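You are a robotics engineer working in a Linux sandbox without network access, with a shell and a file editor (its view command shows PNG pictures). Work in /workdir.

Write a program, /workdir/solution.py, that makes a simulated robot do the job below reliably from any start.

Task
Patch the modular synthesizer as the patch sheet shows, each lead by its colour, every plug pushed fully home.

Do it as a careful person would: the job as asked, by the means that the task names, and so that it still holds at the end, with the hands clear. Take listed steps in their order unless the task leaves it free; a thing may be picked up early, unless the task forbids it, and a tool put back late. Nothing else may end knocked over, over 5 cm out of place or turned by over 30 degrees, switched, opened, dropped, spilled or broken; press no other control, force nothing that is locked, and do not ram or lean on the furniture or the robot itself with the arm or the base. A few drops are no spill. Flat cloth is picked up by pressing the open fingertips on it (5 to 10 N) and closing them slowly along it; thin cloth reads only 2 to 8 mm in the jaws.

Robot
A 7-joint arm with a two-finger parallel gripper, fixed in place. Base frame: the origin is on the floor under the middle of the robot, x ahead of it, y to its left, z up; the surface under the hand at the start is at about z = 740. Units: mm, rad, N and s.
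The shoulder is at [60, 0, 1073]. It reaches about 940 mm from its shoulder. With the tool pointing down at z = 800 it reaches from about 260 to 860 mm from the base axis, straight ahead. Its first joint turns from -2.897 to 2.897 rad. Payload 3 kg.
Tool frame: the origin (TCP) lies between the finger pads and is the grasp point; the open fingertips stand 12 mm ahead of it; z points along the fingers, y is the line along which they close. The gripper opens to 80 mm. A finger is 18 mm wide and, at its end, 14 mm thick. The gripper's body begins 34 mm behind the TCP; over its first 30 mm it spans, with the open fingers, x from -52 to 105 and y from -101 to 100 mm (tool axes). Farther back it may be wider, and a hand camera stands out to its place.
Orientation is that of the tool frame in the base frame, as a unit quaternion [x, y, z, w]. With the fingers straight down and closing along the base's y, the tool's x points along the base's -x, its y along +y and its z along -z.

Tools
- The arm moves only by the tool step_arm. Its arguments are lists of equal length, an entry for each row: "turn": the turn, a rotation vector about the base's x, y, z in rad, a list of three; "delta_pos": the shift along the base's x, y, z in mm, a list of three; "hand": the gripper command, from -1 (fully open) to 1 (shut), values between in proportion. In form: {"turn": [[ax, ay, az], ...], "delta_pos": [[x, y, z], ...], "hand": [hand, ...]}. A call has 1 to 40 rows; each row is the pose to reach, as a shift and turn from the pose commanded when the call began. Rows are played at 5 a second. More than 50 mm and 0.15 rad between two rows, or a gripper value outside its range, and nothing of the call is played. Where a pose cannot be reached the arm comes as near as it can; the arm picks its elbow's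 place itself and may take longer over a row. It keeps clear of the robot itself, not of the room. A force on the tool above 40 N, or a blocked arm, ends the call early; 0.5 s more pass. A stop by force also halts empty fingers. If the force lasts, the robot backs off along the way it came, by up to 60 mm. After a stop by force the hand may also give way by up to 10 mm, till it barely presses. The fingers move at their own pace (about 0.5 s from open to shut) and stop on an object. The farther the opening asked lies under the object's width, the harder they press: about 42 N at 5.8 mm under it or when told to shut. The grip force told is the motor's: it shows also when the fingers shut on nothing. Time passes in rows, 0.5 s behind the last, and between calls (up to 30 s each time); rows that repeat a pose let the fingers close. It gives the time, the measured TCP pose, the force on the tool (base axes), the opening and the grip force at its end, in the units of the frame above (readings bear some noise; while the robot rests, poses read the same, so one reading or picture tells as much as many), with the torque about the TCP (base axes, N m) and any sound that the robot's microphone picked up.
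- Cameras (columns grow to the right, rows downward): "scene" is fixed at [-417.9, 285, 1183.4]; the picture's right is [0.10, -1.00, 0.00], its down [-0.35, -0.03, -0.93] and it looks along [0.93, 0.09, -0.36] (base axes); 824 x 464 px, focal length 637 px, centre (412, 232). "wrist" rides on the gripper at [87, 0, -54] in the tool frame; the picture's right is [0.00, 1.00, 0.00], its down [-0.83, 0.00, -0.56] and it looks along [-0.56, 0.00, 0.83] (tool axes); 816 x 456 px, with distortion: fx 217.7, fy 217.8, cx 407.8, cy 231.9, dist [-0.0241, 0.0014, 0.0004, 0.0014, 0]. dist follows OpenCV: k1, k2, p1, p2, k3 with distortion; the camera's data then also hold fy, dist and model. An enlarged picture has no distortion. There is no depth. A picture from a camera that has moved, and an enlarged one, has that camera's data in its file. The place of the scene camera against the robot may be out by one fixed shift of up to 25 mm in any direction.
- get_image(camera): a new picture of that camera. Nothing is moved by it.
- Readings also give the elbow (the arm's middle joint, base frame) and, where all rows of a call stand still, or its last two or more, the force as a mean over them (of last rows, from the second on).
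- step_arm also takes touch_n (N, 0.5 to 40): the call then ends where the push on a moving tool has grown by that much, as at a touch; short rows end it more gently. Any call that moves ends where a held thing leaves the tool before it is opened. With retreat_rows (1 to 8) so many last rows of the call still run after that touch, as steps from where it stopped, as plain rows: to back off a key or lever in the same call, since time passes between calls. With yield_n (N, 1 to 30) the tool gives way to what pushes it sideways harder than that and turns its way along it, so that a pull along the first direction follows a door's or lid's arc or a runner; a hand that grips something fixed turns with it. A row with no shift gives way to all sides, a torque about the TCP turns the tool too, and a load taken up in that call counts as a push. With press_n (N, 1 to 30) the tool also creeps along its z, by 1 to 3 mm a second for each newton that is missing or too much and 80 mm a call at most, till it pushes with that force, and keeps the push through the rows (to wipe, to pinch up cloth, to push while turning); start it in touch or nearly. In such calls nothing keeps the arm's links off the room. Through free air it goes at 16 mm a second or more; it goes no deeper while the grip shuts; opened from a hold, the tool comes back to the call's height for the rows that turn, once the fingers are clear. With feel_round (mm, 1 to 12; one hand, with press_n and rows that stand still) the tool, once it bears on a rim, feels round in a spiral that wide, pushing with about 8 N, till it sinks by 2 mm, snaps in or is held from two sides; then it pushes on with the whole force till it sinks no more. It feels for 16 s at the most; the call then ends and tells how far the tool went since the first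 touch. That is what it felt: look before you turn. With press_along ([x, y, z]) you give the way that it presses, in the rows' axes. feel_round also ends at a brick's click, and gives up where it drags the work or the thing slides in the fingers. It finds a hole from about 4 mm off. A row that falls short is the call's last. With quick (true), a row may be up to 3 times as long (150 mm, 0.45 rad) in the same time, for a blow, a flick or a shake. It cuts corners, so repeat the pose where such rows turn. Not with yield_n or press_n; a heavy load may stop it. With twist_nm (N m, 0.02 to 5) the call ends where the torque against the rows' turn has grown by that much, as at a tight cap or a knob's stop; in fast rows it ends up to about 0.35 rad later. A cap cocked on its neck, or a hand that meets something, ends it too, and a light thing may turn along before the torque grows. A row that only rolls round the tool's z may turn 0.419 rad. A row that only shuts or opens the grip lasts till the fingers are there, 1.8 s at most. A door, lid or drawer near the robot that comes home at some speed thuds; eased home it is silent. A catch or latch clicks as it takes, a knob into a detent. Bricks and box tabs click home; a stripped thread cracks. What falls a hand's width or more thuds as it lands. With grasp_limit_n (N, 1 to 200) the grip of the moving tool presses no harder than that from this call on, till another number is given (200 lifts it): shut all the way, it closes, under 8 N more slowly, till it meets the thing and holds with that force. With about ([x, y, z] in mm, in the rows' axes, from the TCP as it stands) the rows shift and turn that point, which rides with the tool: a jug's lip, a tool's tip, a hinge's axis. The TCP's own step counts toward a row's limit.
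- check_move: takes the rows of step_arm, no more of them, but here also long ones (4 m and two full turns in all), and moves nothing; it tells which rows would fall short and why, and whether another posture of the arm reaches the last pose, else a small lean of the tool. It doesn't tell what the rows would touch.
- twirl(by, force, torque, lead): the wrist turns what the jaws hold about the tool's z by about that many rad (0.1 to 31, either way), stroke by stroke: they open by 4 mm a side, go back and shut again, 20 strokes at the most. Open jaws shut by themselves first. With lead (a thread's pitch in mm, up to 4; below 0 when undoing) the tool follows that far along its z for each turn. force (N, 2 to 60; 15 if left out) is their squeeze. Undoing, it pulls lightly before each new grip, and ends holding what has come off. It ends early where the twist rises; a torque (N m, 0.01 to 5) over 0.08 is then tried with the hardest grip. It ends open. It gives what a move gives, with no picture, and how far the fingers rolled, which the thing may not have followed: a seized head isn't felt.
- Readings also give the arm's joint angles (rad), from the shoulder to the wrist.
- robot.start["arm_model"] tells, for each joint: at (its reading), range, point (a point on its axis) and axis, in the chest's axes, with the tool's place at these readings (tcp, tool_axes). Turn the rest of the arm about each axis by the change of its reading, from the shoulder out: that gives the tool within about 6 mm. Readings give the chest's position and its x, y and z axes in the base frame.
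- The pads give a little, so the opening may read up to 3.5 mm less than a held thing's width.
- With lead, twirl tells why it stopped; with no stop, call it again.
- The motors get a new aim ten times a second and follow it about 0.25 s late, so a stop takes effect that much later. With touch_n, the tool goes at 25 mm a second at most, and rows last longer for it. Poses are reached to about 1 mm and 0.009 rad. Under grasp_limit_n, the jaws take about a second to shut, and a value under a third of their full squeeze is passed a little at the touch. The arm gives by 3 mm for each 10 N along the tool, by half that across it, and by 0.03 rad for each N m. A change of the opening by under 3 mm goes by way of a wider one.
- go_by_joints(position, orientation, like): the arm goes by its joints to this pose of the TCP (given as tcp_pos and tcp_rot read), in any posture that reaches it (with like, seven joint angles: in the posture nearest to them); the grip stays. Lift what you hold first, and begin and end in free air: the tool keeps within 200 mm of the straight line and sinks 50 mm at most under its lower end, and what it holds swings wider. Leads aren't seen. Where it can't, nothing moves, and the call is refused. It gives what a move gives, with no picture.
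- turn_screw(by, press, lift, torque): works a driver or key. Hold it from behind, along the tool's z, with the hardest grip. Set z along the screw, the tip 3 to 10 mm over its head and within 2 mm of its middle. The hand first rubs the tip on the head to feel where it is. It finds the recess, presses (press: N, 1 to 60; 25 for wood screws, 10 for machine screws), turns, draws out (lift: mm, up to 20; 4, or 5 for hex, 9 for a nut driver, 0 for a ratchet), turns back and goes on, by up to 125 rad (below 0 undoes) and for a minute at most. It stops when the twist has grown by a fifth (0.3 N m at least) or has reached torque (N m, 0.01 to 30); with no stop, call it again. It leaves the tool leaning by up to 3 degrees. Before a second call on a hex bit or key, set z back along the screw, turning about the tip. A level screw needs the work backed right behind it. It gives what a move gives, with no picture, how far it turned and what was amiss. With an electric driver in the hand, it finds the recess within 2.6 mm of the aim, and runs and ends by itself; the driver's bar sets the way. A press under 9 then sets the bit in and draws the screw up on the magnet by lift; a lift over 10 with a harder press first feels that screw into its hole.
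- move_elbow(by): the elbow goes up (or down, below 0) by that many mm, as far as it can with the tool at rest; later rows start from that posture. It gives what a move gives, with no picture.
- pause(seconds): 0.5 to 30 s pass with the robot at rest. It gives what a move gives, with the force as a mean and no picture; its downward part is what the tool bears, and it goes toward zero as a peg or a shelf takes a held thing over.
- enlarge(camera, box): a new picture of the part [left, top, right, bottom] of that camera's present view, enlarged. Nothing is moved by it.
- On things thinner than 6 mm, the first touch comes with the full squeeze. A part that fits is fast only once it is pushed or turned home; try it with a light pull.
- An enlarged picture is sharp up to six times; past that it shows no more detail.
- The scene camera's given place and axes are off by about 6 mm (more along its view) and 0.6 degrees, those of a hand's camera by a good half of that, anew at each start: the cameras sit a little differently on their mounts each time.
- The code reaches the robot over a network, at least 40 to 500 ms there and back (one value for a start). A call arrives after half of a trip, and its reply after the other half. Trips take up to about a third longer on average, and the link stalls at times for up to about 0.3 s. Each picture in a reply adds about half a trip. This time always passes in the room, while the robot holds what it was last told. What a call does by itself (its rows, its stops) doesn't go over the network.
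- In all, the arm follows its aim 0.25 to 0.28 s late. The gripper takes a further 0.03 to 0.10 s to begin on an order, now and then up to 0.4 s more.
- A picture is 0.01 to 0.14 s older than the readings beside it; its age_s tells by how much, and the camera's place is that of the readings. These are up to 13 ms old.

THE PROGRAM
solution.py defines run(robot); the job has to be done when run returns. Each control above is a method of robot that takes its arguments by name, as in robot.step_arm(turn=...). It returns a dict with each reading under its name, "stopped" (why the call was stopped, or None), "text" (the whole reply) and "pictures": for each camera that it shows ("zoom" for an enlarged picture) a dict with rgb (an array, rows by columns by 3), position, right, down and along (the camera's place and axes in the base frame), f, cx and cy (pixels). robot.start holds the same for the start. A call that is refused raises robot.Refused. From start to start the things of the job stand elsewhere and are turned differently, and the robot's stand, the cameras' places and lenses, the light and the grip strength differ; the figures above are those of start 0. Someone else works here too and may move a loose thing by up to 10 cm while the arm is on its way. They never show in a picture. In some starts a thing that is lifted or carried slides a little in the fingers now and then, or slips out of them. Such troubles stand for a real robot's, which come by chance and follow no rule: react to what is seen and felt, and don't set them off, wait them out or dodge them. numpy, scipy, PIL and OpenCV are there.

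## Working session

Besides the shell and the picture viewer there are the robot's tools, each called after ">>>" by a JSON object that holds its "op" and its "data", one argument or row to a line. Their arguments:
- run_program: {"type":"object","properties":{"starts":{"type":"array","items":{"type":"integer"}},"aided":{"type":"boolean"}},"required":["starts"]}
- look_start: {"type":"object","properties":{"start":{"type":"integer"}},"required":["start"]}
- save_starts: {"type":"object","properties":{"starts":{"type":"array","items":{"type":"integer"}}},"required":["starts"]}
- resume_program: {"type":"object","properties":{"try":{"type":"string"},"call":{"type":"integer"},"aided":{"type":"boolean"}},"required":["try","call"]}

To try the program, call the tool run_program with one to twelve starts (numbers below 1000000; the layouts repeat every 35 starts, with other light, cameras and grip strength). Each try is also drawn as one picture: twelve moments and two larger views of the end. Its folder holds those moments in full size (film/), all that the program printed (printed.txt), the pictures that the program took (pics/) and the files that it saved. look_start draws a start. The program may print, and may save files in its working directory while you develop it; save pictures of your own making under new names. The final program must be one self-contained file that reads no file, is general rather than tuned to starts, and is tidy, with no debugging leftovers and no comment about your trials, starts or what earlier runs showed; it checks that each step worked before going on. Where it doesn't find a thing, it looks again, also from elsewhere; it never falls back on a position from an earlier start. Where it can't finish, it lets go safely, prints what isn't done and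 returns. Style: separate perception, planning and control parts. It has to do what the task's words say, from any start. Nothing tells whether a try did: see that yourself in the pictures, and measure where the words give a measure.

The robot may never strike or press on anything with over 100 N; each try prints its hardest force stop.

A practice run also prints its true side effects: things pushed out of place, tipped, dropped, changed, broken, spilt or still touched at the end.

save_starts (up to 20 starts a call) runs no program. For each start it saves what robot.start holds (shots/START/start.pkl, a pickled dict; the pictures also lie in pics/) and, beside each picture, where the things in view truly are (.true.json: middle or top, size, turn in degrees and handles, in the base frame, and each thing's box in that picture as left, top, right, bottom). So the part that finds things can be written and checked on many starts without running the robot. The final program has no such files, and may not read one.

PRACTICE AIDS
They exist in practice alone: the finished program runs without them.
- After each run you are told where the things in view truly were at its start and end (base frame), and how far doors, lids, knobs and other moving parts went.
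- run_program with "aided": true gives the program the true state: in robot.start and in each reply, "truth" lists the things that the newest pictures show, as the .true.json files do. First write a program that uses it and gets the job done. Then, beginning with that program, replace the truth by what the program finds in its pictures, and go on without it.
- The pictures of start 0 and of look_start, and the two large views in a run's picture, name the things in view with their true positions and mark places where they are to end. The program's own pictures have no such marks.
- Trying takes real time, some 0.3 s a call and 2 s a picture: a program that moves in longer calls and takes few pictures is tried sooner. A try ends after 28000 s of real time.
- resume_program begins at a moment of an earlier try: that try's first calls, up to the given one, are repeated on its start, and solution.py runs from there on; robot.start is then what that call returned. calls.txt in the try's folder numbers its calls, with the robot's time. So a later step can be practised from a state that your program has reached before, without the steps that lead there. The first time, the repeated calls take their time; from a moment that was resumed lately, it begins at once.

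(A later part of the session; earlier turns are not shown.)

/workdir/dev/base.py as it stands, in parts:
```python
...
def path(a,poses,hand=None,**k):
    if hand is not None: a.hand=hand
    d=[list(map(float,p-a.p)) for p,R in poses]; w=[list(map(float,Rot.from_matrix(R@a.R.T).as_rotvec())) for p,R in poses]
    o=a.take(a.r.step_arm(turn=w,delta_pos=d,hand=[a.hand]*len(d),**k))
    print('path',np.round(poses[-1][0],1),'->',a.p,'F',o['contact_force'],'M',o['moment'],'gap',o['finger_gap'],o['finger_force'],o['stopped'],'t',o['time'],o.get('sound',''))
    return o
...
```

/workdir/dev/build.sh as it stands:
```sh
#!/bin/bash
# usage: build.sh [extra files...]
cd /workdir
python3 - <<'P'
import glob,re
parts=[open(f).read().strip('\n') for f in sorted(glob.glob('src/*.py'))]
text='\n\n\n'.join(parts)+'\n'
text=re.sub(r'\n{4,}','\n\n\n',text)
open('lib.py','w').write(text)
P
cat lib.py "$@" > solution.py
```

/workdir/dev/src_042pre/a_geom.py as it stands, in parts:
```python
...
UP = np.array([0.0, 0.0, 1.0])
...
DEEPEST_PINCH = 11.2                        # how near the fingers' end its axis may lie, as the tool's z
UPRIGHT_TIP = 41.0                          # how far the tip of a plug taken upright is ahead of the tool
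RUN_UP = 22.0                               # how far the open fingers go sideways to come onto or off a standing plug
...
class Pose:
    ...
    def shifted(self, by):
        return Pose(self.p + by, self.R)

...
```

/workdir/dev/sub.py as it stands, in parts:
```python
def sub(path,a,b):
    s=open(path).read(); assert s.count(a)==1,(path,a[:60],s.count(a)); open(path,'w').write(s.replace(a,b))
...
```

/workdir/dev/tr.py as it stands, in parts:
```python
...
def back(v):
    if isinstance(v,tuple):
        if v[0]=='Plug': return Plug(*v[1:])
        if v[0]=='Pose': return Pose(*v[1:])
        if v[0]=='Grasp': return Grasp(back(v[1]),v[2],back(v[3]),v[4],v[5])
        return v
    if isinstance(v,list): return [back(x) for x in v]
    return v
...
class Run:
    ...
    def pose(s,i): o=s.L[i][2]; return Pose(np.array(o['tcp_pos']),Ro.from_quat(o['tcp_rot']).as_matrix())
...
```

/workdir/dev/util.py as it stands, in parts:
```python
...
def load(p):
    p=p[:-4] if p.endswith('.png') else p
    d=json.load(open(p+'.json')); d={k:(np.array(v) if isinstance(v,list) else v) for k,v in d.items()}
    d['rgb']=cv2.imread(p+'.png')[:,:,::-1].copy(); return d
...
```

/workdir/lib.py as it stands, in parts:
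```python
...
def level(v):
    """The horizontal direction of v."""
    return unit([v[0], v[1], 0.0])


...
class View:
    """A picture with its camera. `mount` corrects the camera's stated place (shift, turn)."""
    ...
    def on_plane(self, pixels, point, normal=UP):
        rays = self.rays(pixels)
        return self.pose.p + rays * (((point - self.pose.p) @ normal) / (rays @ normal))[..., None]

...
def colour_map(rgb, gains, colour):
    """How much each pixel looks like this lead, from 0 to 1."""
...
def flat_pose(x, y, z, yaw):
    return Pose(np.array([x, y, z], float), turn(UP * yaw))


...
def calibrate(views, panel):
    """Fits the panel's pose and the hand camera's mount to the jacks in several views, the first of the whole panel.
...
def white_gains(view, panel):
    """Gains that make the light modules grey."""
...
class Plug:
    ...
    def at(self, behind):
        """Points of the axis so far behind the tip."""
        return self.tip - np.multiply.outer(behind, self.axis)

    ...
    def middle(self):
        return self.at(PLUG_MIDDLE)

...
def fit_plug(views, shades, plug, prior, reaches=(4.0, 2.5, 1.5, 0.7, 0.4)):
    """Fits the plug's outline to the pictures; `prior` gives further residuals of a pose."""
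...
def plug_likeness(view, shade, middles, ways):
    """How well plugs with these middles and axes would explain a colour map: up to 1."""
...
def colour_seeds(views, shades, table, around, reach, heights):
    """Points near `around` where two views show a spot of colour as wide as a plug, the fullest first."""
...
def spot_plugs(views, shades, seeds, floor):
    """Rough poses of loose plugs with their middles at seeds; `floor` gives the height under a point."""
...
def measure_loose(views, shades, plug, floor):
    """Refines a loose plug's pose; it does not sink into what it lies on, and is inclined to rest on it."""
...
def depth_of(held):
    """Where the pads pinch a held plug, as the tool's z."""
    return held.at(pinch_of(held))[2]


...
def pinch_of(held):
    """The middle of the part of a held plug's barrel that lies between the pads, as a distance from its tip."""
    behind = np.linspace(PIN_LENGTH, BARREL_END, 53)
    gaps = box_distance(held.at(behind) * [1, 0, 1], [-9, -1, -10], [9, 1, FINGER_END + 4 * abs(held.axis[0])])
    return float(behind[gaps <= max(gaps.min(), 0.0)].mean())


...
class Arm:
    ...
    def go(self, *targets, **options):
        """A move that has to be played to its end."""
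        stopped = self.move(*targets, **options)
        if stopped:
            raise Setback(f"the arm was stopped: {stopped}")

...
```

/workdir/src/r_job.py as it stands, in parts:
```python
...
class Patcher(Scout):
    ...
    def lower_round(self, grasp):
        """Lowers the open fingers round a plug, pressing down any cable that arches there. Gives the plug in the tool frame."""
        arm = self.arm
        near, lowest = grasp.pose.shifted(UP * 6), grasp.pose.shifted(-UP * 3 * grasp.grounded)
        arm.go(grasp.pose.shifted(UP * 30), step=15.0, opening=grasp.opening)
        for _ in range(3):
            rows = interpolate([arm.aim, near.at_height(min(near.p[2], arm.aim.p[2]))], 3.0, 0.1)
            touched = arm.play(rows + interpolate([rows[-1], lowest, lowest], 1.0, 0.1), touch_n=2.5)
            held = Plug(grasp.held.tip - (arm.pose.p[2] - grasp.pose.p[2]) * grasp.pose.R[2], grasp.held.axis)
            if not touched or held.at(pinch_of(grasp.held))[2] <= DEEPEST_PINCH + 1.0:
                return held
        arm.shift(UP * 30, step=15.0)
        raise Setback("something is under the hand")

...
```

```bash
cd /workdir; cat > /tmp/ed.py <<'E'
import sys; sys.path.insert(0,'dev')
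from sub import sub
sub('src/r_job.py','''        arm.go(grasp.pose.shifted(UP * 30), step=15.0, opening=grasp.opening)
        for _ in range(3):
''','''        spare = max(HEIGHT_DOUBT, DEEPEST_PINCH + 1.0 - depth_of(grasp.held))
        arm.go(grasp.pose.shifted(UP * 30), step=15.0, opening=grasp.opening)
        for _ in range(3):
''')
sub('src/r_job.py','''            held = Plug(grasp.held.tip - (arm.pose.p[2] - grasp.pose.p[2]) * grasp.pose.R[2], grasp.held.axis)
            if not touched or held.at(pinch_of(grasp.held))[2] <= DEEPEST_PINCH + 1.0:
                return held
''','''            short = arm.pose.p[2] - grasp.pose.p[2]
            if not touched or short <= spare:
                return Plug(grasp.held.tip - short * grasp.pose.R[2], grasp.held.axis)
''')
sub('src/a_geom.py','''UPRIGHT_TIP = 41.0 ''','''HEIGHT_DOUBT = 2.5                          # how far the camera may be out about the table's height
UPRIGHT_TIP = 41.0 ''')
E
python3 /tmp/ed.py; dev/build.sh; python3 - <<'E'
import re,glob,os
L=[l.split() for l in open('/workdir/runs/042_start207/calls.txt')]
pics=[os.path.basename(p)[:-4] for p in sorted(glob.glob('/workdir/runs/042_start207/pics/*.png'))][2:]
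k=0;s=''
for n,t,_,name in L:
    if name in('enlarge','get_image'):
        s+=' %s'%pics[k][:5]; k+=1
    else: s+='.'
    if int(n)%50==0: s+='[%s:%s]'%(n,t)
print(s)
E
```

```text
. 002_w. 004_w 005_z. 008_z 009_w. 011_w. 013_w. 016_z 017_w. 019_w. 021_w. 024_z. 027_z. 029_z. 032_z..... 040_z 041_z..... 049_z. 051_z 052_z.......[50:102.1]. 064_w. 067_w. 069_w. 072_z. 074_z. 077_z..... 085_z 086_z..... 094_z. 096_z 097_z........ 108_z. 110_z. 113_z..... 120_z 121_z..[100:225.9]... 128_z. 130_z 131_z.......... 143_w. 146_w. 148_w. 150_z. 152_z. 154_z..... 162_z 163_z..... 170_z. 172_z 173_z......[150:343.3].. 183_z. 185_z. 187_z..... 194_z 195_z..... 202_z. 204_z 205_z........... 218_w. 221_w. 223_w. 225_z. 227_z. 229_w. 231_w. 233_w.[200:454.9] 235_z..... 242_z....... 252_z. 254_z. 256_z. 259_z 260_z....... 268_z 269_z.............. 285_z. 287_z. 289_z[250:585.3]..... 296_z 297_z..... 304_z. 306_z 307_z........ 316_z. 318_z.. 321_z..... 328_z 329_z..... 336_z. 338_z 339_z....[300:713.6].... 348_w. 350_w. 352_w. 354_z. 356_z. 358_z.. 362_z. 364_z. 366_z. 368_z..... 374_z 375_z..... 382_z. 384_z 385_z..........[350:824.1] 396_z. 399_z. 401_z..... 407_z 408_z..... 415_z. 417_z 418_z........ 427_w. 429_w. 431_w. 433_z. 435_z. 437_z. 439_z. 441_w. 443_w. 445_w. 448_z[400:922.9]....... 456_z. 458_z 459_z......... 470_z. 472_z. 474_z..... 480_z 481_z..... 488_z. 490_z 491_z........ 500_z[450:1061.2]. 502_z. 504_z.
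```

```bash
cd /workdir; python3 - <<'E'
import cv2,numpy as np
P='runs/042_start207/pics/'
ims=[cv2.resize(cv2.imread(P+n+'_zoom.png'),(640,360)) for n in ('354','356','358','362','364','368')]
cv2.imwrite('v/x.png',np.vstack([np.hstack(ims[:2]),np.hstack(ims[2:4]),np.hstack(ims[4:])]))
E
```

```text
(no output)
```

View /workdir/v/x.png

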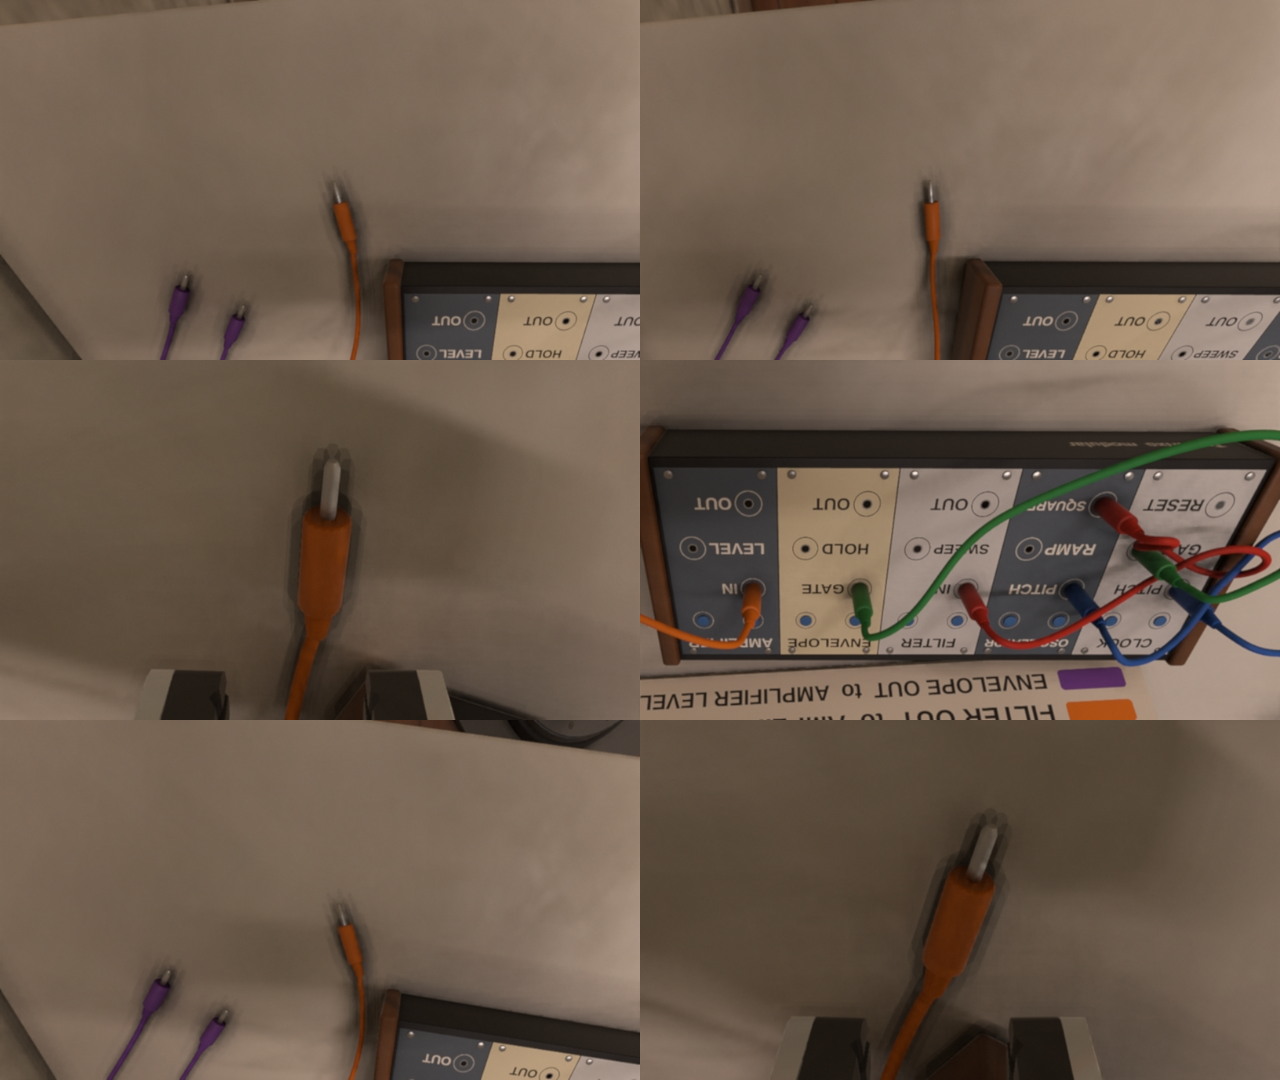

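```bash
cd /workdir; cat > /tmp/t.py <<'E'
import sys,glob; sys.path.insert(0,'/workdir'); sys.path.insert(0,'/workdir/dev')
from util import *
from lib import *
P='runs/042_start207/pics/'
vs=[View(load(P+n+'_zoom')) for n in ('005','008','016')]
v=vs[0]; back=level(v.pose.R[:,2]); p=v.pose.p+157*back
panel,m,miss=calibrate(vs,flat_pose(p[0],p[1],792.,np.arctan2(back[1],back[0])-np.pi/2))
g=white_gains(vs[0],panel); print(g)
rows=[]
for n in ('354','358','368'):
    V=View(load(P+n+'_zoom'),m); s=colour_map(V.rgb,g,'orange')
    b=cv2.GaussianBlur(V.rgb.astype(np.float32),(0,0),2)*g
    top=b.max(-1); sat=(top-b.min(-1))/(top+8); hue=np.degrees(np.arctan2(0.866*(b[...,1]-b[...,2]),b[...,0]-(b[...,1]+b[...,2])/2))
    print(n,'bg sat pct',np.percentile(sat,[50,90,95]).round(2),'hue',np.median(hue).round(), 'plug sat',np.median(sat[sat>.55]).round(2),'hue',np.percentile(hue[sat>.6],[5,50,95]).round())
    rows.append(np.hstack([cv2.resize(V.rgb[...,::-1],(640,360)),cv2.resize(cv2.cvtColor((s*255).astype(np.uint8),cv2.COLOR_GRAY2BGR),(640,360))]))
cv2.imwrite('v/x.png',np.vstack(rows))
views=[View(load(P+n+'_zoom'),m) for n in ('354','356','358')]; shades=[colour_map(V.rgb,g,'orange') for V in views]
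floor=panel.p[2]-52
c=views[0].on_plane(np.array(views[0].size/2),UP*(floor+5))
seeds=colour_seeds(views[:2],shades[:2],floor,c,190.,(5.5,10.,15.))[:1200]
pl=[measure_loose(views[:2],shades[:2],q,floor) for q in spot_plugs(views[:2],shades[:2],seeds,lambda p:floor)]
for q in pl:
    print(q.middle.round(1),q.axis.round(2),q.support)
    r=measure_loose(views,shades,q,floor); print('  ',r.middle.round(1),r.axis.round(2),r.support,[plug_likeness(V,s,r.middle[None],r.axis[None]).round(2) for V,s in zip(views,shades)])
E
python3 /tmp/t.py
```

```text
[0.9076087  1.01829268 1.09150327]
354 bg sat pct [0.14 0.17 0.19] hue 40.0 plug sat 0.7 hue [24. 25. 25.]
358 bg sat pct [0.18 0.21 0.24] hue 42.0 plug sat 0.78 hue [24. 25. 26.]
368 bg sat pct [0.19 0.22 0.28] hue 42.0 plug sat 0.78 hue [23. 25. 25.]
[ 393.5 -306.2  745.1] [-1.   -0.09  0.  ] 0.7804878048780488
   [ 393.3 -306.2  745.1] [-1.   -0.09 -0.  ] 0.6097560975609756 [array([1.], dtype=float32), array([0.99], dtype=float32), array([0.33], dtype=float32)]
```

```bash
cd /workdir; cat >> /tmp/t.py <<'E'
print('single views')
for n in ('354','356','358','364','366','368'):
    V=View(load(P+n+'_zoom'),m); s=colour_map(V.rgb,g,'orange')
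    flat=lambda t: 10*(t.at(np.array([14.,40.]))[:,2]-745.1)
    r=fit_plug([V],[s],pl[0],flat,(8.,6.,4.,2.5,1.5,.7,.4)); print(n,r.middle.round(1),r.axis.round(2),round(r.support,2),load(P+n+'_zoom')['age_s'],V.pose.p.round(1))
E
python3 /tmp/t.py | tail -7
```

```text
single views
354 [ 393.4 -306.2  745.1] [-1.   -0.09 -0.  ] 0.84 0.029 [ 339.9 -243.8 1003.8]
356 [ 393.9 -306.2  745.1] [-1.   -0.08 -0.  ] 0.79 0.018 [ 330.9 -346.2  997.8]
358 [ 392.1 -304.9  745.1] [-0.96 -0.29  0.  ] 0.98 0.025 [ 321.7 -334.8  839.9]
364 [ 392.9 -304.6  745.1] [-0.96 -0.3  -0.  ] 0.83 0.045 [ 328.1 -261.4  998.2]
366 [ 392.4 -304.5  745.1] [-0.96 -0.29  0.  ] 0.83 0.024 [ 336.8 -361.1  999.1]
368 [ 392.  -304.8  745.1] [-0.96 -0.29  0.  ] 0.95 0.039 [ 325.3 -348.5  838.4]
```

```bash
cd /workdir; dev/build.sh; python3 dev/unused.py; python3 -c "import solution"; md5sum solution.py; cp solution.py dev/sol_045.py; rm -rf dev/src_045; cp -r src dev/src_045
```

```text
2062 lines; longest 130 ; >130: 0
80792043149c4125084580bf22dc2433  solution.py
```

>>> {"op": "run_program", "data": {
  "starts": [298,299,300,301,302,303,304,305,306,307,308,309]
}}

```text
start 298: the program ran to its end; ended at 1193 s after 445 calls; force stops 1, the hardest at 40 N; side effects: none; picture: runs/045_start298/film.png
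truly, at the start (base frame, mm): blue patch lead middle [262.0, 502.0, 742.0]; blue patch plug middle [167.0, 450.0, 745.0], turned -59.0 degrees; blue patch plug middle [190.0, 411.0, 745.0], turned -59.0 degrees; red patch lead middle [362.0, 448.0, 742.0]; red patch plug middle [249.0, 448.0, 746.0], turned -78.0 degrees; red patch plug middle [258.0, 403.0, 745.0], turned -78.0 degrees; green patch lead middle [400.0, 107.0, 742.0]; green patch plug middle [264.0, 245.0, 745.0], turned -138.0 degrees; green patch plug middle [536.0, -31.0, 745.0], turned -138.0 degrees; orange patch lead middle [794.0, 176.0, 742.0]; orange patch plug middle [710.0, 100.0, 745.0], turned -59.0 degrees; purple patch lead middle [709.0, 15.0, 742.0]; purple patch plug middle [630.0, -67.0, 745.0], turned -32.0 degrees; purple patch plug middle [669.0, -91.0, 745.0], turned -32.0 degrees; address label middle [178.0, 600.0, 815.0], turned -45.0 degrees; label feeder middle [197.0, 618.0, 777.0], turned -45.0 degrees
truly, at the end (base frame, mm): blue patch lead middle [349.0, 317.0, 812.0]; blue patch plug middle [418.0, 334.0, 803.0], turned 77.0 degrees; blue patch plug middle [366.0, 375.0, 803.0], turned 68.0 degrees; red patch lead middle [384.0, 293.0, 849.0]; red patch plug middle [384.0, 290.0, 803.0], turned 132.0 degrees; red patch plug middle [470.0, 293.0, 803.0], turned 45.0 degrees; green patch lead middle [461.0, 302.0, 855.0]; green patch plug middle [522.0, 252.0, 803.0], turned -28.0 degrees; green patch plug middle [376.0, 332.0, 803.0], turned -2.0 degrees; orange patch lead middle [483.0, 223.0, 830.0]; orange patch plug middle [436.0, 249.0, 803.0], turned 148.0 degrees; orange patch plug middle [574.0, 212.0, 803.0], turned 101.0 degrees; purple patch lead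 middle [565.0, 240.0, 846.0]; purple patch plug middle [583.0, 168.0, 803.0], turned -48.0 degrees; purple patch plug middle [487.0, 209.0, 803.0], turned -83.0 degrees; modular synthesizer middle [476.0, 273.0, 768.0], turned -38.0 degrees
The patch is done.

start 299: the program ran to its end; ended at 1141 s after 443 calls; force stops 0; side effects: none; picture: runs/045_start299/film.png
truly, at the start (base frame, mm): blue patch lead middle [192.0, 643.0, 742.0]; blue patch plug middle [95.0, 584.0, 745.0], turned -47.0 degrees; blue patch plug middle [127.0, 550.0, 745.0], turned -47.0 degrees; red patch lead middle [338.0, 619.0, 742.0]; red patch plug middle [234.0, 576.0, 745.0], turned -55.0 degrees; red patch plug middle [260.0, 538.0, 745.0], turned -55.0 degrees; green patch lead middle [399.0, 322.0, 742.0]; green patch plug middle [261.0, 458.0, 745.0], turned -138.0 degrees; green patch plug middle [537.0, 185.0, 745.0], turned -138.0 degrees; orange patch lead middle [659.0, 302.0, 742.0]; orange patch plug middle [562.0, 243.0, 745.0], turned -47.0 degrees; orange patch plug middle [593.0, 210.0, 745.0], turned -47.0 degrees; purple patch lead middle [718.0, 138.0, 742.0]; purple patch plug middle [605.0, 130.0, 745.0], turned -74.0 degrees; purple patch plug middle [618.0, 86.0, 745.0], turned -74.0 degrees; modular synthesizer middle [462.0, 443.0, 768.0], turned -45.0 degrees
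truly, at the end (base frame, mm): blue patch lead middle [374.0, 490.0, 822.0]; blue patch plug middle [411.0, 510.0, 803.0], turned -89.0 degrees; blue patch plug middle [365.0, 557.0, 803.0], turned 172.0 degrees; red patch lead middle [410.0, 420.0, 802.0]; red patch plug middle [372.0, 471.0, 803.0], turned 177.0 degrees; red patch plug middle [458.0, 464.0, 803.0], turned -107.0 degrees; green patch lead middle [385.0, 452.0, 829.0]; green patch plug middle [505.0, 417.0, 803.0], turned 57.0 degrees; green patch plug middle [369.0, 513.0, 803.0], turned -7.0 degrees; orange patch lead middle [458.0, 372.0, 826.0]; orange patch plug middle [419.0, 424.0, 803.0], turned 161.0 degrees; orange patch plug middle [552.0, 371.0, 803.0], turned 124.0 degrees; purple patch lead middle [539.0, 400.0, 845.0]; purple patch plug middle [466.0, 378.0, 803.0], turned 145.0 degrees; purple patch plug middle [556.0, 327.0, 803.0], turned -99.0 degrees; modular synthesizer middle [462.0, 443.0, 768.0], turned -45.0 degrees
The patch is done.

start 300: the program ran to its end; ended at 1280 s after 543 calls; force stops 0; side effects: none; picture: runs/045_start300/film.png
truly, at the start (base frame, mm): blue patch lead middle [446.0, 620.0, 742.0]; blue patch plug middle [355.0, 553.0, 745.0], turned -42.0 degrees; blue patch plug middle [389.0, 522.0, 745.0], turned -42.0 degrees; red patch lead middle [362.0, 544.0, 743.0]; red patch plug middle [283.0, 462.0, 745.0], turned -32.0 degrees; red patch plug middle [322.0, 437.0, 745.0], turned -32.0 degrees; green patch lead middle [381.0, 311.0, 742.0]; green patch plug middle [226.0, 428.0, 745.0], turned -130.0 degrees; green patch plug middle [536.0, 194.0, 745.0], turned -130.0 degrees; orange patch lead middle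 [738.0, 206.0, 745.0]; orange patch plug middle [652.0, 136.0, 746.0], turned -37.0 degrees; orange patch plug middle [682.0, 105.0, 746.0], turned -37.0 degrees; purple patch lead middle [690.0, 135.0, 742.0]; purple patch plug middle [650.0, 29.0, 745.0], turned -10.0 degrees; purple patch plug middle [695.0, 22.0, 745.0], turned -12.0 degrees; modular synthesizer middle [530.0, 341.0, 768.0], turned -46.0 degrees
truly, at the end (base frame, mm): blue patch lead middle [509.0, 464.0, 811.0]; blue patch plug middle [435.0, 456.0, 803.0], turned -58.0 degrees; blue patch plug middle [481.0, 409.0, 803.0], turned -31.0 degrees; red patch lead middle [446.0, 397.0, 822.0]; red patch plug middle [441.0, 370.0, 803.0], turned 171.0 degrees; red patch plug middle [527.0, 362.0, 803.0], turned 147.0 degrees; green patch lead middle [467.0, 360.0, 833.0]; green patch plug middle [439.0, 412.0, 803.0], turned -81.0 degrees; green patch plug middle [573.0, 314.0, 803.0], turned 109.0 degrees; orange patch lead middle [599.0, 325.0, 855.0]; orange patch plug middle [487.0, 323.0, 803.0], turned 139.0 degrees; orange patch plug middle [619.0, 267.0, 803.0], turned -127.0 degrees; purple patch lead middle [612.0, 296.0, 853.0]; purple patch plug middle [622.0, 223.0, 803.0], turned -38.0 degrees; purple patch plug middle [533.0, 275.0, 803.0], turned -91.0 degrees; modular synthesizer middle [530.0, 341.0, 768.0], turned -46.0 degrees
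The blue lead: the plug is not as it was seen.
The patch is done.

start 301: the program ran to its end; ended at 1126 s after 447 calls; force stops 0; side effects: none; picture: runs/045_start301/film.png
truly, at the start (base frame, mm): blue patch lead middle [278.0, 501.0, 742.0]; blue patch plug middle [194.0, 422.0, 745.0], turned -29.0 degrees; blue patch plug middle [234.0, 400.0, 745.0], turned -29.0 degrees; red patch lead middle [485.0, 531.0, 742.0]; red patch plug middle [376.0, 506.0, 745.0], turned -69.0 degrees; red patch plug middle [393.0, 463.0, 745.0], turned -69.0 degrees; green patch lead middle [454.0, 150.0, 742.0]; green patch plug middle [320.0, 290.0, 745.0], turned -139.0 degrees; green patch plug middle [588.0, 10.0, 745.0], turned -139.0 degrees; orange patch lead middle [754.0, 149.0, 742.0]; orange patch plug middle [714.0, 43.0, 745.0], turned -32.0 degrees; purple patch lead middle [841.0, 93.0, 742.0]; purple patch plug middle [776.0, 0.0, 745.0], turned -23.0 degrees; purple patch plug middle [818.0, -18.0, 745.0], turned -23.0 degrees; modular synthesizer middle [534.0, 234.0, 768.0], turned -46.0 degrees; patch sheet middle [746.0, 440.0, 873.0], turned -42.0 degrees
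truly, at the end (base frame, mm): blue patch lead middle [483.0, 387.0, 849.0]; blue patch plug middle [485.0, 302.0, 803.0], turned 1.0 degrees; blue patch plug middle [438.0, 349.0, 803.0], turned 47.0 degrees; red patch lead middle [468.0, 303.0, 837.0]; red patch plug middle [445.0, 262.0, 803.0], turned 120.0 degrees; red patch plug middle [531.0, 254.0, 803.0], turned 85.0 degrees; green patch lead middle [472.0, 265.0, 857.0]; green patch plug middle [577.0, 207.0, 803.0], turned -130.0 degrees; green patch plug middle [442.0, 305.0, 803.0], turned 97.0 degrees; orange patch lead middle [535.0, 154.0, 822.0]; orange patch plug middle [491.0, 215.0, 803.0], turned 141.0 degrees; orange patch plug middle [623.0, 160.0, 803.0], turned 122.0 degrees; purple patch lead middle [611.0, 192.0, 846.0]; purple patch plug middle [627.0, 116.0, 803.0], turned -37.0 degrees; purple patch plug middle [537.0, 168.0, 803.0], turned -127.0 degrees; modular synthesizer middle [534.0, 234.0, 768.0], turned -46.0 degrees
The patch is done.

start 302: the program ran to its end; ended at 1088 s after 465 calls; force stops 1, the hardest at 40 N; side effects: none; picture: runs/045_start302/film.png
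truly, at the start (base frame, mm): blue patch lead middle [249.0, 647.0, 742.0]; blue patch plug middle [158.0, 580.0, 745.0], turned -42.0 degrees; blue patch plug middle [192.0, 550.0, 745.0], turned -42.0 degrees; red patch lead middle [355.0, 625.0, 742.0]; red patch plug middle [247.0, 590.0, 745.0], turned -61.0 degrees; red patch plug middle [269.0, 550.0, 745.0], turned -61.0 degrees; green patch lead middle [365.0, 292.0, 742.0]; green patch plug middle [246.0, 446.0, 745.0], turned -145.0 degrees; green patch plug middle [483.0, 139.0, 745.0], turned -145.0 degrees; orange patch lead middle [693.0, 301.0, 742.0]; orange patch plug middle [606.0, 241.0, 745.0], turned -35.0 degrees; orange patch plug middle [643.0, 215.0, 745.0], turned -35.0 degrees; purple patch lead middle [762.0, 177.0, 742.0]; purple patch plug middle [661.0, 127.0, 745.0], turned -52.0 degrees; purple patch plug middle [689.0, 91.0, 745.0], turned -52.0 degrees; modular synthesizer middle [452.0, 395.0, 768.0], turned -42.0 degrees
truly, at the end (base frame, mm): blue patch lead middle [390.0, 533.0, 810.0]; blue patch plug middle [398.0, 460.0, 803.0], turned 7.0 degrees; blue patch plug middle [348.0, 503.0, 803.0], turned 49.0 degrees; red patch lead middle [384.0, 461.0, 824.0]; red patch plug middle [361.0, 418.0, 803.0], turned 173.0 degrees; red patch plug middle [447.0, 415.0, 803.0], turned 147.0 degrees; green patch lead middle [433.0, 448.0, 834.0]; green patch plug middle [496.0, 372.0, 803.0], turned 62.0 degrees; green patch plug middle [355.0, 460.0, 803.0], turned 175.0 degrees; orange patch lead middle [466.0, 307.0, 833.0]; orange patch plug middle [410.0, 374.0, 803.0], turned 128.0 degrees; orange patch plug middle [546.0, 328.0, 803.0], turned 114.0 degrees; purple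 patch lead middle [534.0, 359.0, 846.0]; purple patch plug middle [552.0, 284.0, 803.0], turned -52.0 degrees; purple patch plug middle [459.0, 330.0, 803.0], turned -105.0 degrees; modular synthesizer middle [452.0, 395.0, 768.0], turned -42.0 degrees
The red lead: the jaws did not get hold of the plug.
The patch is done.

start 303: the program ran to its end; ended at 1014 s after 422 calls; force stops 0; side effects: none; picture: runs/045_start303/film.png
truly, at the start (base frame, mm): blue patch lead middle [226.0, 473.0, 742.0]; blue patch plug middle [113.0, 469.0, 745.0], turned -76.0 degrees; blue patch plug middle [123.0, 424.0, 745.0], turned -76.0 degrees; red patch lead middle [309.0, 405.0, 742.0]; red patch plug middle [208.0, 352.0, 745.0], turned -51.0 degrees; red patch plug middle [237.0, 317.0, 745.0], turned -51.0 degrees; green patch lead middle [326.0, 124.0, 742.0]; green patch plug middle [193.0, 264.0, 745.0], turned -140.0 degrees; green patch plug middle [460.0, -17.0, 745.0], turned -140.0 degrees; orange patch lead middle [626.0, 102.0, 742.0]; orange patch plug middle [552.0, 16.0, 745.0], turned -29.0 degrees; orange patch plug middle [592.0, -6.0, 745.0], turned -29.0 degrees; purple patch lead middle [638.0, 11.0, 742.0]; purple patch plug middle [560.0, -74.0, 745.0], turned -26.0 degrees; purple patch plug middle [602.0, -94.0, 745.0], turned -26.0 degrees; modular synthesizer middle [457.0, 234.0, 768.0], turned -49.0 degrees
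truly, at the end (base frame, mm): blue patch lead middle [344.0, 365.0, 818.0]; blue patch plug middle [411.0, 305.0, 803.0], turned -1.0 degrees; blue patch plug middle [369.0, 355.0, 803.0], turned 31.0 degrees; red patch lead middle [463.0, 270.0, 830.0]; red patch plug middle [369.0, 268.0, 803.0], turned 47.0 degrees; red patch plug middle [455.0, 254.0, 803.0], turned 88.0 degrees; green patch lead middle [392.0, 261.0, 849.0]; green patch plug middle [370.0, 310.0, 803.0], turned -86.0 degrees; green patch plug middle [498.0, 204.0, 803.0], turned 106.0 degrees; orange patch lead middle [473.0, 133.0, 811.0]; orange patch plug middle [412.0, 218.0, 803.0], turned 102.0 degrees; orange patch plug middle [541.0, 154.0, 803.0], turned -179.0 degrees; purple patch lead middle [531.0, 183.0, 843.0]; purple patch plug middle [455.0, 168.0, 803.0], turned 159.0 degrees; purple patch plug middle [541.0, 110.0, 803.0], turned -104.0 degrees; modular synthesizer middle [457.0, 234.0, 768.0], turned -49.0 degrees
truly, parts that move: brown carton right bottom flap turns from 90 (shut) to 0 (open) degrees: -0 at the start, -0 to -0 on the way, -0 at the end
The patch is done.

start 304: the program ran to its end; ended at 1213 s after 451 calls; force stops 0; side effects: none; picture: runs/045_start304/film.png
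truly, at the start (base frame, mm): blue patch lead middle [310.0, 566.0, 742.0]; blue patch plug middle [208.0, 517.0, 745.0], turned -52.0 degrees; blue patch plug middle [236.0, 480.0, 745.0], turned -53.0 degrees; red patch lead middle [422.0, 531.0, 742.0]; red patch plug middle [320.0, 498.0, 745.0], turned -73.0 degrees; red patch plug middle [334.0, 455.0, 745.0], turned -73.0 degrees; green patch lead middle [505.0, 218.0, 742.0]; green patch plug middle [360.0, 346.0, 745.0], turned -134.0 degrees; green patch plug middle [651.0, 90.0, 745.0], turned -134.0 degrees; orange patch lead middle [791.0, 227.0, 742.0]; orange patch plug middle [694.0, 170.0, 745.0], turned -48.0 degrees; orange patch plug middle [724.0, 136.0, 745.0], turned -48.0 degrees; purple patch lead middle [866.0, 68.0, 742.0]; purple patch plug middle [755.0, 45.0, 745.0], turned -67.0 degrees; purple patch plug middle [773.0, 3.0, 745.0], turned -67.0 degrees; modular synthesizer middle [565.0, 374.0, 768.0], turned -42.0 degrees
truly, at the end (base frame, mm): blue patch lead middle [466.0, 429.0, 813.0]; blue patch plug middle [512.0, 438.0, 803.0], turned 134.0 degrees; blue patch plug middle [463.0, 483.0, 803.0], turned 149.0 degrees; red patch lead middle [521.0, 449.0, 845.0]; red patch plug middle [474.0, 397.0, 803.0], turned 31.0 degrees; red patch plug middle [561.0, 394.0, 803.0], turned 131.0 degrees; green patch lead middle [488.0, 378.0, 841.0]; green patch plug middle [469.0, 439.0, 803.0], turned 176.0 degrees; green patch plug middle [610.0, 350.0, 803.0], turned 112.0 degrees; orange patch lead middle [570.0, 300.0, 825.0]; orange patch plug middle [523.0, 353.0, 803.0], turned 144.0 degrees; orange patch plug middle [658.0, 305.0, 803.0], turned 127.0 degrees; purple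 patch lead middle [646.0, 337.0, 853.0]; purple patch plug middle [665.0, 262.0, 803.0], turned -51.0 degrees; purple patch plug middle [572.0, 308.0, 803.0], turned -109.0 degrees; modular synthesizer middle [565.0, 374.0, 768.0], turned -42.0 degrees
The patch is done.

start 305: the program ran to its end; ended at 973 s after 421 calls; force stops 0; side effects: none; picture: runs/045_start305/film.png
truly, at the start (base frame, mm): blue patch lead middle [142.0, 581.0, 742.0]; blue patch plug middle [56.0, 502.0, 745.0], turned -26.0 degrees; blue patch plug middle [97.0, 482.0, 745.0], turned -26.0 degrees; red patch lead middle [232.0, 539.0, 742.0]; red patch plug middle [145.0, 465.0, 745.0], turned -38.0 degrees; red patch plug middle [182.0, 437.0, 745.0], turned -38.0 degrees; green patch lead middle [255.0, 216.0, 742.0]; green patch plug middle [126.0, 361.0, 745.0], turned -141.0 degrees; green patch plug middle [384.0, 71.0, 745.0], turned -141.0 degrees; orange patch lead middle [555.0, 213.0, 742.0]; orange patch plug middle [492.0, 119.0, 745.0], turned -22.0 degrees; orange patch plug middle [534.0, 102.0, 745.0], turned -22.0 degrees; purple patch lead middle [768.0, 114.0, 742.0]; purple patch plug middle [656.0, 99.0, 745.0], turned -71.0 degrees; purple patch plug middle [671.0, 56.0, 745.0], turned -71.0 degrees; modular synthesizer middle [381.0, 322.0, 768.0], turned -40.0 degrees
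truly, at the end (base frame, mm): blue patch lead middle [311.0, 468.0, 828.0]; blue patch plug middle [325.0, 383.0, 803.0], turned 7.0 degrees; blue patch plug middle [275.0, 426.0, 803.0], turned 35.0 degrees; red patch lead middle [316.0, 381.0, 828.0]; red patch plug middle [289.0, 340.0, 803.0], turned 176.0 degrees; red patch plug middle [375.0, 340.0, 803.0], turned 54.0 degrees; green patch lead middle [309.0, 316.0, 842.0]; green patch plug middle [282.0, 382.0, 803.0], turned -92.0 degrees; green patch plug middle [426.0, 298.0, 803.0], turned 116.0 degrees; orange patch lead middle [407.0, 314.0, 862.0]; orange patch plug middle [339.0, 298.0, 803.0], turned 129.0 degrees; orange patch plug middle [476.0, 255.0, 803.0], turned -121.0 degrees; purple patch lead middle [466.0, 284.0, 854.0]; purple patch plug middle [484.0, 212.0, 803.0], turned -33.0 degrees; purple patch plug middle [389.0, 255.0, 803.0], turned -86.0 degrees; modular synthesizer middle [381.0, 320.0, 768.0], turned -40.0 degrees
The patch is done.

start 306: the program ran to its end; ended at 1164 s after 463 calls; force stops 0; side effects: none; picture: runs/045_start306/film.png
truly, at the start (base frame, mm): blue patch lead middle [345.0, 527.0, 742.0]; blue patch plug middle [246.0, 472.0, 745.0], turned -49.0 degrees; blue patch plug middle [276.0, 437.0, 745.0], turned -50.0 degrees; red patch lead middle [393.0, 482.0, 742.0]; red patch plug middle [305.0, 412.0, 745.0], turned -41.0 degrees; red patch plug middle [339.0, 381.0, 745.0], turned -41.0 degrees; green patch lead middle [370.0, 176.0, 742.0]; green patch plug middle [246.0, 326.0, 745.0], turned -144.0 degrees; green patch plug middle [493.0, 26.0, 745.0], turned -144.0 degrees; orange patch lead middle [636.0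, 72.0, 742.0]; orange patch plug middle [565.0, -16.0, 745.0], turned -27.0 degrees; orange patch plug middle [605.0, -37.0, 745.0], turned -28.0 degrees; purple patch lead middle [862.0, 127.0, 742.0]; purple patch plug middle [791.0, 39.0, 745.0], turned -27.0 degrees; purple patch plug middle [831.0, 18.0, 745.0], turned -27.0 degrees; modular synthesizer middle [532.0, 265.0, 768.0], turned -42.0 degrees
truly, at the end (base frame, mm): blue patch lead middle [502.0, 397.0, 828.0]; blue patch plug middle [479.0, 330.0, 803.0], turned -132.0 degrees; blue patch plug middle [430.0, 374.0, 804.0], turned -11.0 degrees; red patch lead middle [483.0, 327.0, 827.0]; red patch plug middle [441.0, 288.0, 803.0], turned -63.0 degrees; red patch plug middle [528.0, 285.0, 803.0], turned 163.0 degrees; green patch lead middle [466.0, 285.0, 850.0]; green patch plug middle [437.0, 330.0, 803.0], turned -10.0 degrees; green patch plug middle [577.0, 241.0, 803.0], turned 113.0 degrees; orange patch lead middle [538.0, 191.0, 823.0]; orange patch plug middle [490.0, 244.0, 803.0], turned -180.0 degrees; orange patch plug middle [626.0, 197.0, 803.0], turned -125.0 degrees; purple patch lead middle [615.0, 226.0, 837.0]; purple patch plug middle [632.0, 153.0, 803.0], turned -34.0 degrees; purple patch plug middle [539.0, 200.0, 803.0], turned -92.0 degrees; modular synthesizer middle [532.0, 265.0, 768.0], turned -42.0 degrees
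The patch is done.

start 307: the program ran to its end; ended at 1409 s after 612 calls; force stops 0; side effects: none; picture: runs/045_start307/film.png
truly, at the start (base frame, mm): blue patch lead middle [582.0, -211.0, 742.0]; blue patch plug middle [518.0, -116.0, 745.0], turned -131.0 degrees; blue patch plug middle [488.0, -151.0, 745.0], turned -131.0 degrees; red patch lead middle [541.0, -345.0, 742.0]; red patch plug middle [478.0, -250.0, 745.0], turned -135.0 degrees; red patch plug middle [446.0, -283.0, 745.0], turned -135.0 degrees; green patch lead middle [239.0, -279.0, 742.0]; green patch plug middle [387.0, -153.0, 745.0], turned 127.0 degrees; green patch plug middle [91.0, -404.0, 745.0], turned 127.0 degrees; orange patch lead middle [175.0, -624.0, 742.0]; orange patch plug middle [97.0, -541.0, 745.0], turned -122.0 degrees; orange patch plug middle [72.0, -580.0, 745.0], turned -123.0 degrees; purple patch lead middle [251.0, -739.0, 744.0]; purple patch plug middle [179.0, -651.0, 745.0], turned -127.0 degrees; purple patch plug middle [151.0, -687.0, 745.0], turned -127.0 degrees; modular synthesizer middle [292.0, -427.0, 768.0], turned -141.0 degrees
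truly, at the end (base frame, mm): blue patch lead middle [450.0, -387.0, 838.0]; blue patch plug middle [364.0, -384.0, 803.0], turned -115.0 degrees; blue patch plug middle [415.0, -342.0, 803.0], turned -50.0 degrees; red patch lead middle [344.0, -334.0, 823.0]; red patch plug middle [328.0, -340.0, 803.0], turned 79.0 degrees; red patch plug middle [312.0, -425.0, 803.0], turned 29.0 degrees; green patch lead middle [332.0, -372.0, 826.0]; green patch plug middle [371.0, -342.0, 803.0], turned 6.0 degrees; green patch plug middle [261.0, -467.0, 803.0], turned 88.0 degrees; orange patch lead middle [216.0, -423.0, 818.0]; orange patch plug middle [277.0, -382.0, 803.0], turned 45.0 degrees; orange patch plug middle [210.0, -508.0, 803.0], turned 25.0 degrees; purple patch lead middle [240.0, -504.0, 837.0]; purple patch plug middle [226.0, -423.0, 803.0], turned 48.0 degrees; purple patch plug middle [166.0, -508.0, 803.0], turned -151.0 degrees; modular synthesizer middle [292.0, -427.0, 768.0], turned -141.0 degrees
The red lead: a pose is out of reach.
The red lead: the arm was stopped: a pose is out of reach.
The red lead: the arm was stopped: a pose is out of reach.
The red lead: the arm was stopped: a pose is out of reach.
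The red lead: the arm was stopped: a pose is out of reach.
The red lead: the arm was stopped: a pose is out of reach.
The green lead: the arm was stopped: a pose is out of reach.
The green lead: the arm was stopped: a pose is out of reach.
The green lead: the arm was stopped: a pose is out of reach.
The green lead: the arm was stopped: a pose is out of reach.
The green lead: the arm was stopped: a pose is out of reach.
The green lead: the arm was stopped: a pose is out of reach.
The green lead: the arm was stopped: a pose is out of reach.
The green lead: the arm was stopped: a pose is out of reach.
The orange lead: the arm was stopped: a pose is out of reach.
The orange lead: the arm was stopped: a pose is out of reach.
The orange lead: the arm was stopped: a pose is out of reach.
The orange lead: the arm was stopped: a pose is out of reach.
The orange lead: the arm was stopped: a pose is out of reach.
The orange lead: the arm was stopped: a pose is out of reach.
The orange lead: the arm was stopped: a pose is out of reach.
The orange lead: the arm was stopped: a pose is out of reach.
The purple lead: the arm was stopped: a pose is out of reach.
The purple lead: the arm was stopped: a pose is out of reach.
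The purple lead: the arm was stopped: a pose is out of reach.
The purple lead: the arm was stopped: a pose is out of reach.
The purple lead: the arm was stopped: a pose is out of reach.
The purple lead: the arm was stopped: a pose is out of reach.
The purple lead: the arm was stopped: a pose is out of reach.
The purple lead: the arm was stopped: a pose is out of reach.
The purple lead: the arm was stopped: a pose is out of reach.
The red lead: the arm was stopped: a pose is out of reach.
The red lead: the arm was stopped: a pose is out of reach.
The red lead: the arm was stopped: a pose is out of reach.
The red lead: the arm was stopped: a pose is out of reach.
The red lead: the arm was stopped: a pose is out of reach.
The red lead: the arm was stopped: a pose is out of reach.
The red lead: the arm was stopped: a pose is out of reach.
The red lead: the arm was stopped: a pose is out of reach.
The patch is done.

start 308: the program ran to its end; ended at 1193 s after 488 calls; force stops 0; side effects: none; picture: runs/045_start308/film.png
truly, at the start (base frame, mm): blue patch lead middle [171.0, 451.0, 742.0]; blue patch plug middle [106.0, 355.0, 745.0], turned -14.0 degrees; blue patch plug middle [151.0, 344.0, 745.0], turned -14.0 degrees; red patch lead middle [376.0, 465.0, 742.0]; red patch plug middle [264.0, 452.0, 745.0], turned -71.0 degrees; red patch plug middle [279.0, 408.0, 745.0], turned -71.0 degrees; green patch lead middle [395.0, 74.0, 742.0]; green patch plug middle [251.0, 204.0, 745.0], turned -135.0 degrees; green patch plug middle [538.0, -57.0, 745.0], turned -135.0 degrees; orange patch lead middle [695.0, 138.0, 742.0]; orange patch plug middle [620.0, 83.0, 745.0], turned -44.0 degrees; orange patch plug middle [653.0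, 50.0, 745.0], turned -44.0 degrees; purple patch lead middle [808.0, 89.0, 742.0]; purple patch plug middle [703.0, 45.0, 745.0], turned -56.0 degrees; purple patch plug middle [729.0, 7.0, 745.0], turned -56.0 degrees; modular synthesizer middle [443.0, 223.0, 768.0], turned -53.0 degrees
truly, at the end (base frame, mm): blue patch lead middle [364.0, 367.0, 812.0]; blue patch plug middle [362.0, 349.0, 803.0], turned 146.0 degrees; blue patch plug middle [402.0, 297.0, 803.0], turned 135.0 degrees; red patch lead middle [365.0, 289.0, 822.0]; red patch plug middle [358.0, 263.0, 803.0], turned 163.0 degrees; red patch plug middle [442.0, 244.0, 803.0], turned 118.0 degrees; green patch lead middle [432.0, 291.0, 852.0]; green patch plug middle [482.0, 192.0, 803.0], turned 13.0 degrees; green patch plug middle [361.0, 305.0, 803.0], turned -178.0 degrees; orange patch lead middle [448.0, 133.0, 833.0]; orange patch plug middle [398.0, 210.0, 803.0], turned -154.0 degrees; orange patch plug middle [522.0, 139.0, 803.0], turned 134.0 degrees; purple patch lead middle [528.0, 163.0, 859.0]; purple patch plug middle [438.0, 158.0, 803.0], turned 99.0 degrees; purple patch plug middle [521.0, 95.0, 803.0], turned -63.0 degrees; modular synthesizer middle [443.0, 223.0, 768.0], turned -53.0 degrees
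The patch is done.

start 309: the program ran to its end; ended at 1091 s after 433 calls; force stops 0; side effects: none; picture: runs/045_start309/film.png
truly, at the start (base frame, mm): blue patch lead middle [732.0, 163.0, 743.0]; blue patch plug middle [620.0, 188.0, 745.0], turned -89.0 degrees; blue patch plug middle [624.0, 118.0, 746.0], turned -77.0 degrees; red patch lead middle [604.0, 137.0, 742.0]; red patch plug middle [512.0, 203.0, 745.0], turned -113.0 degrees; red patch plug middle [494.0, 161.0, 745.0], turned -114.0 degrees; green patch lead middle [432.0, -51.0, 742.0]; green patch plug middle [441.0, 143.0, 745.0], turned 174.0 degrees; green patch plug middle [422.0, -245.0, 745.0], turned 174.0 degrees; orange patch lead middle [554.0, -288.0, 742.0]; orange patch plug middle [444.0, -315.0, 745.0], turned -64.0 degrees; orange patch plug middle [464.0, -356.0, 745.0], turned -65.0 degrees; purple patch lead middle [546.0, -465.0, 742.0]; purple patch plug middle [447.0, -411.0, 745.0], turned -107.0 degrees; purple patch plug middle [433.0, -455.0, 745.0], turned -107.0 degrees; modular synthesizer middle [596.0, -98.0, 768.0], turned -85.0 degrees
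truly, at the end (base frame, mm): blue patch lead middle [634.0, 29.0, 818.0]; blue patch plug middle [596.0, 54.0, 803.0], turned 121.0 degrees; blue patch plug middle [597.0, -12.0, 803.0], turned -26.0 degrees; red patch lead middle [618.0, -20.0, 844.0]; red patch plug middle [541.0, -13.0, 803.0], turned -12.0 degrees; red patch plug middle [598.0, -78.0, 803.0], turned 122.0 degrees; green patch lead middle [541.0, -59.0, 813.0]; green patch plug middle [568.0, 20.0, 803.0], turned -54.0 degrees; green patch plug middle [599.0, -144.0, 803.0], turned -28.0 degrees; orange patch lead middle [553.0, -115.0, 862.0]; orange patch plug middle [542.0, -78.0, 803.0], turned 118.0 degrees; orange patch plug middle [599.0, -210.0, 803.0], turned 169.0 degrees; purple patch lead middle [609.0, -177.0, 849.0]; purple patch plug middle [543.0, -144.0, 803.0], turned 81.0 degrees; purple patch plug middle [572.0, -244.0, 803.0], turned -100.0 degrees; modular synthesizer middle [586.0, -95.0, 768.0], turned -89.0 degrees
The patch is done.
```

```bash
cd /workdir; awk '{printf "%s:%s:%s ", $1,$2,substr($4,1,4)}' runs/045_start307/calls.txt | cut -d' ' -f85-330; ls runs/045_start307/film
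```

```text
85:186.3:step 86:187.3:step 87:189.3:step 88:194.6:step 89:198.6:step 90:198.8:enla 91:200.9:step 92:201.1:enla 93:206.2:step 94:206.5:enla 95:208.0:step 96:211.9:step 97:213.7:step 98:215.1:step 99:226.8:step 100:227.0:enla 101:227.3:enla 102:229.2:step 103:230.7:step 104:236.7:step 105:237.8:step 106:247.8:step 107:248.1:enla 108:250.1:step 109:250.3:enla 110:250.7:enla 111:252.8:step 112:254.8:step 113:257.2:step 114:258.9:step 115:259.9:step 116:261.1:step 117:266.4:step 118:270.1:step 119:270.4:get_ 120:272.8:step 121:273.0:get_ 122:275.5:step 123:275.8:get_ 124:279.9:step 125:280.2:enla 126:282.2:step 127:282.4:enla 128:289.9:step 129:290.1:get_ 130:292.6:step 131:292.9:get_ 132:295.4:step 133:295.6:get_ 134:299.0:step 135:299.2:enla 136:303.5:step 137:304.6:step 138:306.7:step 139:333.7:step 140:335.5:step 141:342.0:step 142:343.8:step 143:344.0:enla 144:346.1:step 145:346.3:enla 146:346.6:enla 147:348.7:step 148:350.7:step 149:353.4:step 150:355.1:step 151:356.4:step 152:357.9:step 153:358.9:step 154:360.1:step 155:365.4:step 156:371.4:step 157:371.7:enla 158:373.7:step 159:374.0:enla 160:384.8:step 161:386.3:step 162:386.5:enla 163:389.2:step 164:393.5:go_b 165:400.3:step 166:400.5:enla 167:402.4:step 168:406.4:step 169:410.0:step 170:411.3:step 171:421.5:step 172:422.8:step 173:424.0:step 174:425.2:step 175:426.9:step 176:435.5:step 177:437.2:step 178:438.8:step 179:439.8:step 180:441.5:step 181:443.4:step 182:444.9:step 183:446.0:step 184:447.6:step 185:449.2:step 186:450.3:step 187:452.0:step 188:453.5:step 189:454.7:step 190:456.3:step 191:457.8:step 192:458.9:step 193:460.6:step 194:462.1:step 195:463.2:step 196:465.2:step 197:466.6:step 198:467.8:step 199:469.8:step 200:471.2:step 201:472.4:step 202:474.3:step 203:475.8:step 204:476.9:step 205:478.3:step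 206:479.8:step 207:480.9:step 208:482.9:step 209:484.2:step 210:485.4:step 211:487.3:step 212:488.7:step 213:489.9:step 214:491.8:step 215:493.3:step 216:494.4:step 217:496.4:step 218:497.9:step 219:499.1:step 220:500.5:step 221:502.0:step 222:503.2:step 223:505.1:step 224:506.6:step 225:507.8:step 226:509.8:step 227:511.3:step 228:512.5:step 229:513.9:step 230:515.1:step 231:516.3:step 232:518.3:step 233:519.4:step 234:520.6:step 235:522.5:step 236:524.1:step 237:525.2:step 238:527.2:step 239:528.7:step 240:529.9:step 241:531.3:step 242:532.8:step 243:534.0:step 244:536.1:step 245:537.6:step 246:538.7:step 247:540.9:step 248:542.4:step 249:543.5:step 250:545.6:step 251:547.2:step 252:548.3:step 253:550.5:step 254:552.0:step 255:553.1:step 256:555.4:step 257:556.9:step 258:558.0:step 259:560.1:step 260:561.6:step 261:562.8:step 262:564.9:step 263:566.4:step 264:567.6:step 265:569.8:step 266:570.9:step 267:572.1:step 268:573.8:step 269:575.3:step 270:576.4:step 271:578.3:step 272:579.8:step 273:581.0:step 274:583.0:step 275:584.2:step 276:585.3:step 277:587.2:step 278:588.4:step 279:589.5:step 280:591.5:step 281:593.0:step 282:594.1:step 283:596.1:step 284:597.6:step 285:598.7:step 286:600.6:step 287:602.1:step 288:603.4:step 289:605.3:step 290:606.8:step 291:607.9:step 292:609.3:step 293:610.8:step 294:611.8:step 295:617.0:go_b 296:619.8:step 297:620.0:enla 298:622.7:step 299:622.9:enla 300:625.0:step 301:625.3:enla 302:631.5:step 303:631.8:enla 304:633.2:step 305:637.0:step 306:639.3:step 307:640.7:step 308:655.1:step 309:655.4:enla 310:655.7:enla 311:657.4:step 312:658.9:step 313:665.0:step 314:666.2:step 315:675.4:step 316:675.6:enla 317:677.7:step 318:678.0:enla 319:678.3:enla 320:680.4:step 321:682.2:step 322:683.8:step 323:685.7:step 324:687.6:step 325:689.3:step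 326:690.3:step 327:691.4:step 328:696.8:step 329:699.4:step 330:699.6:get_
00_0s.png
01_48s.png
02_105s.png
03_160s.png
04_248s.png
05_353s.png
06_445s.png
07_611s.png
08_870s.png
09_1070s.png
10_1254s.png
11_1409s.png
```

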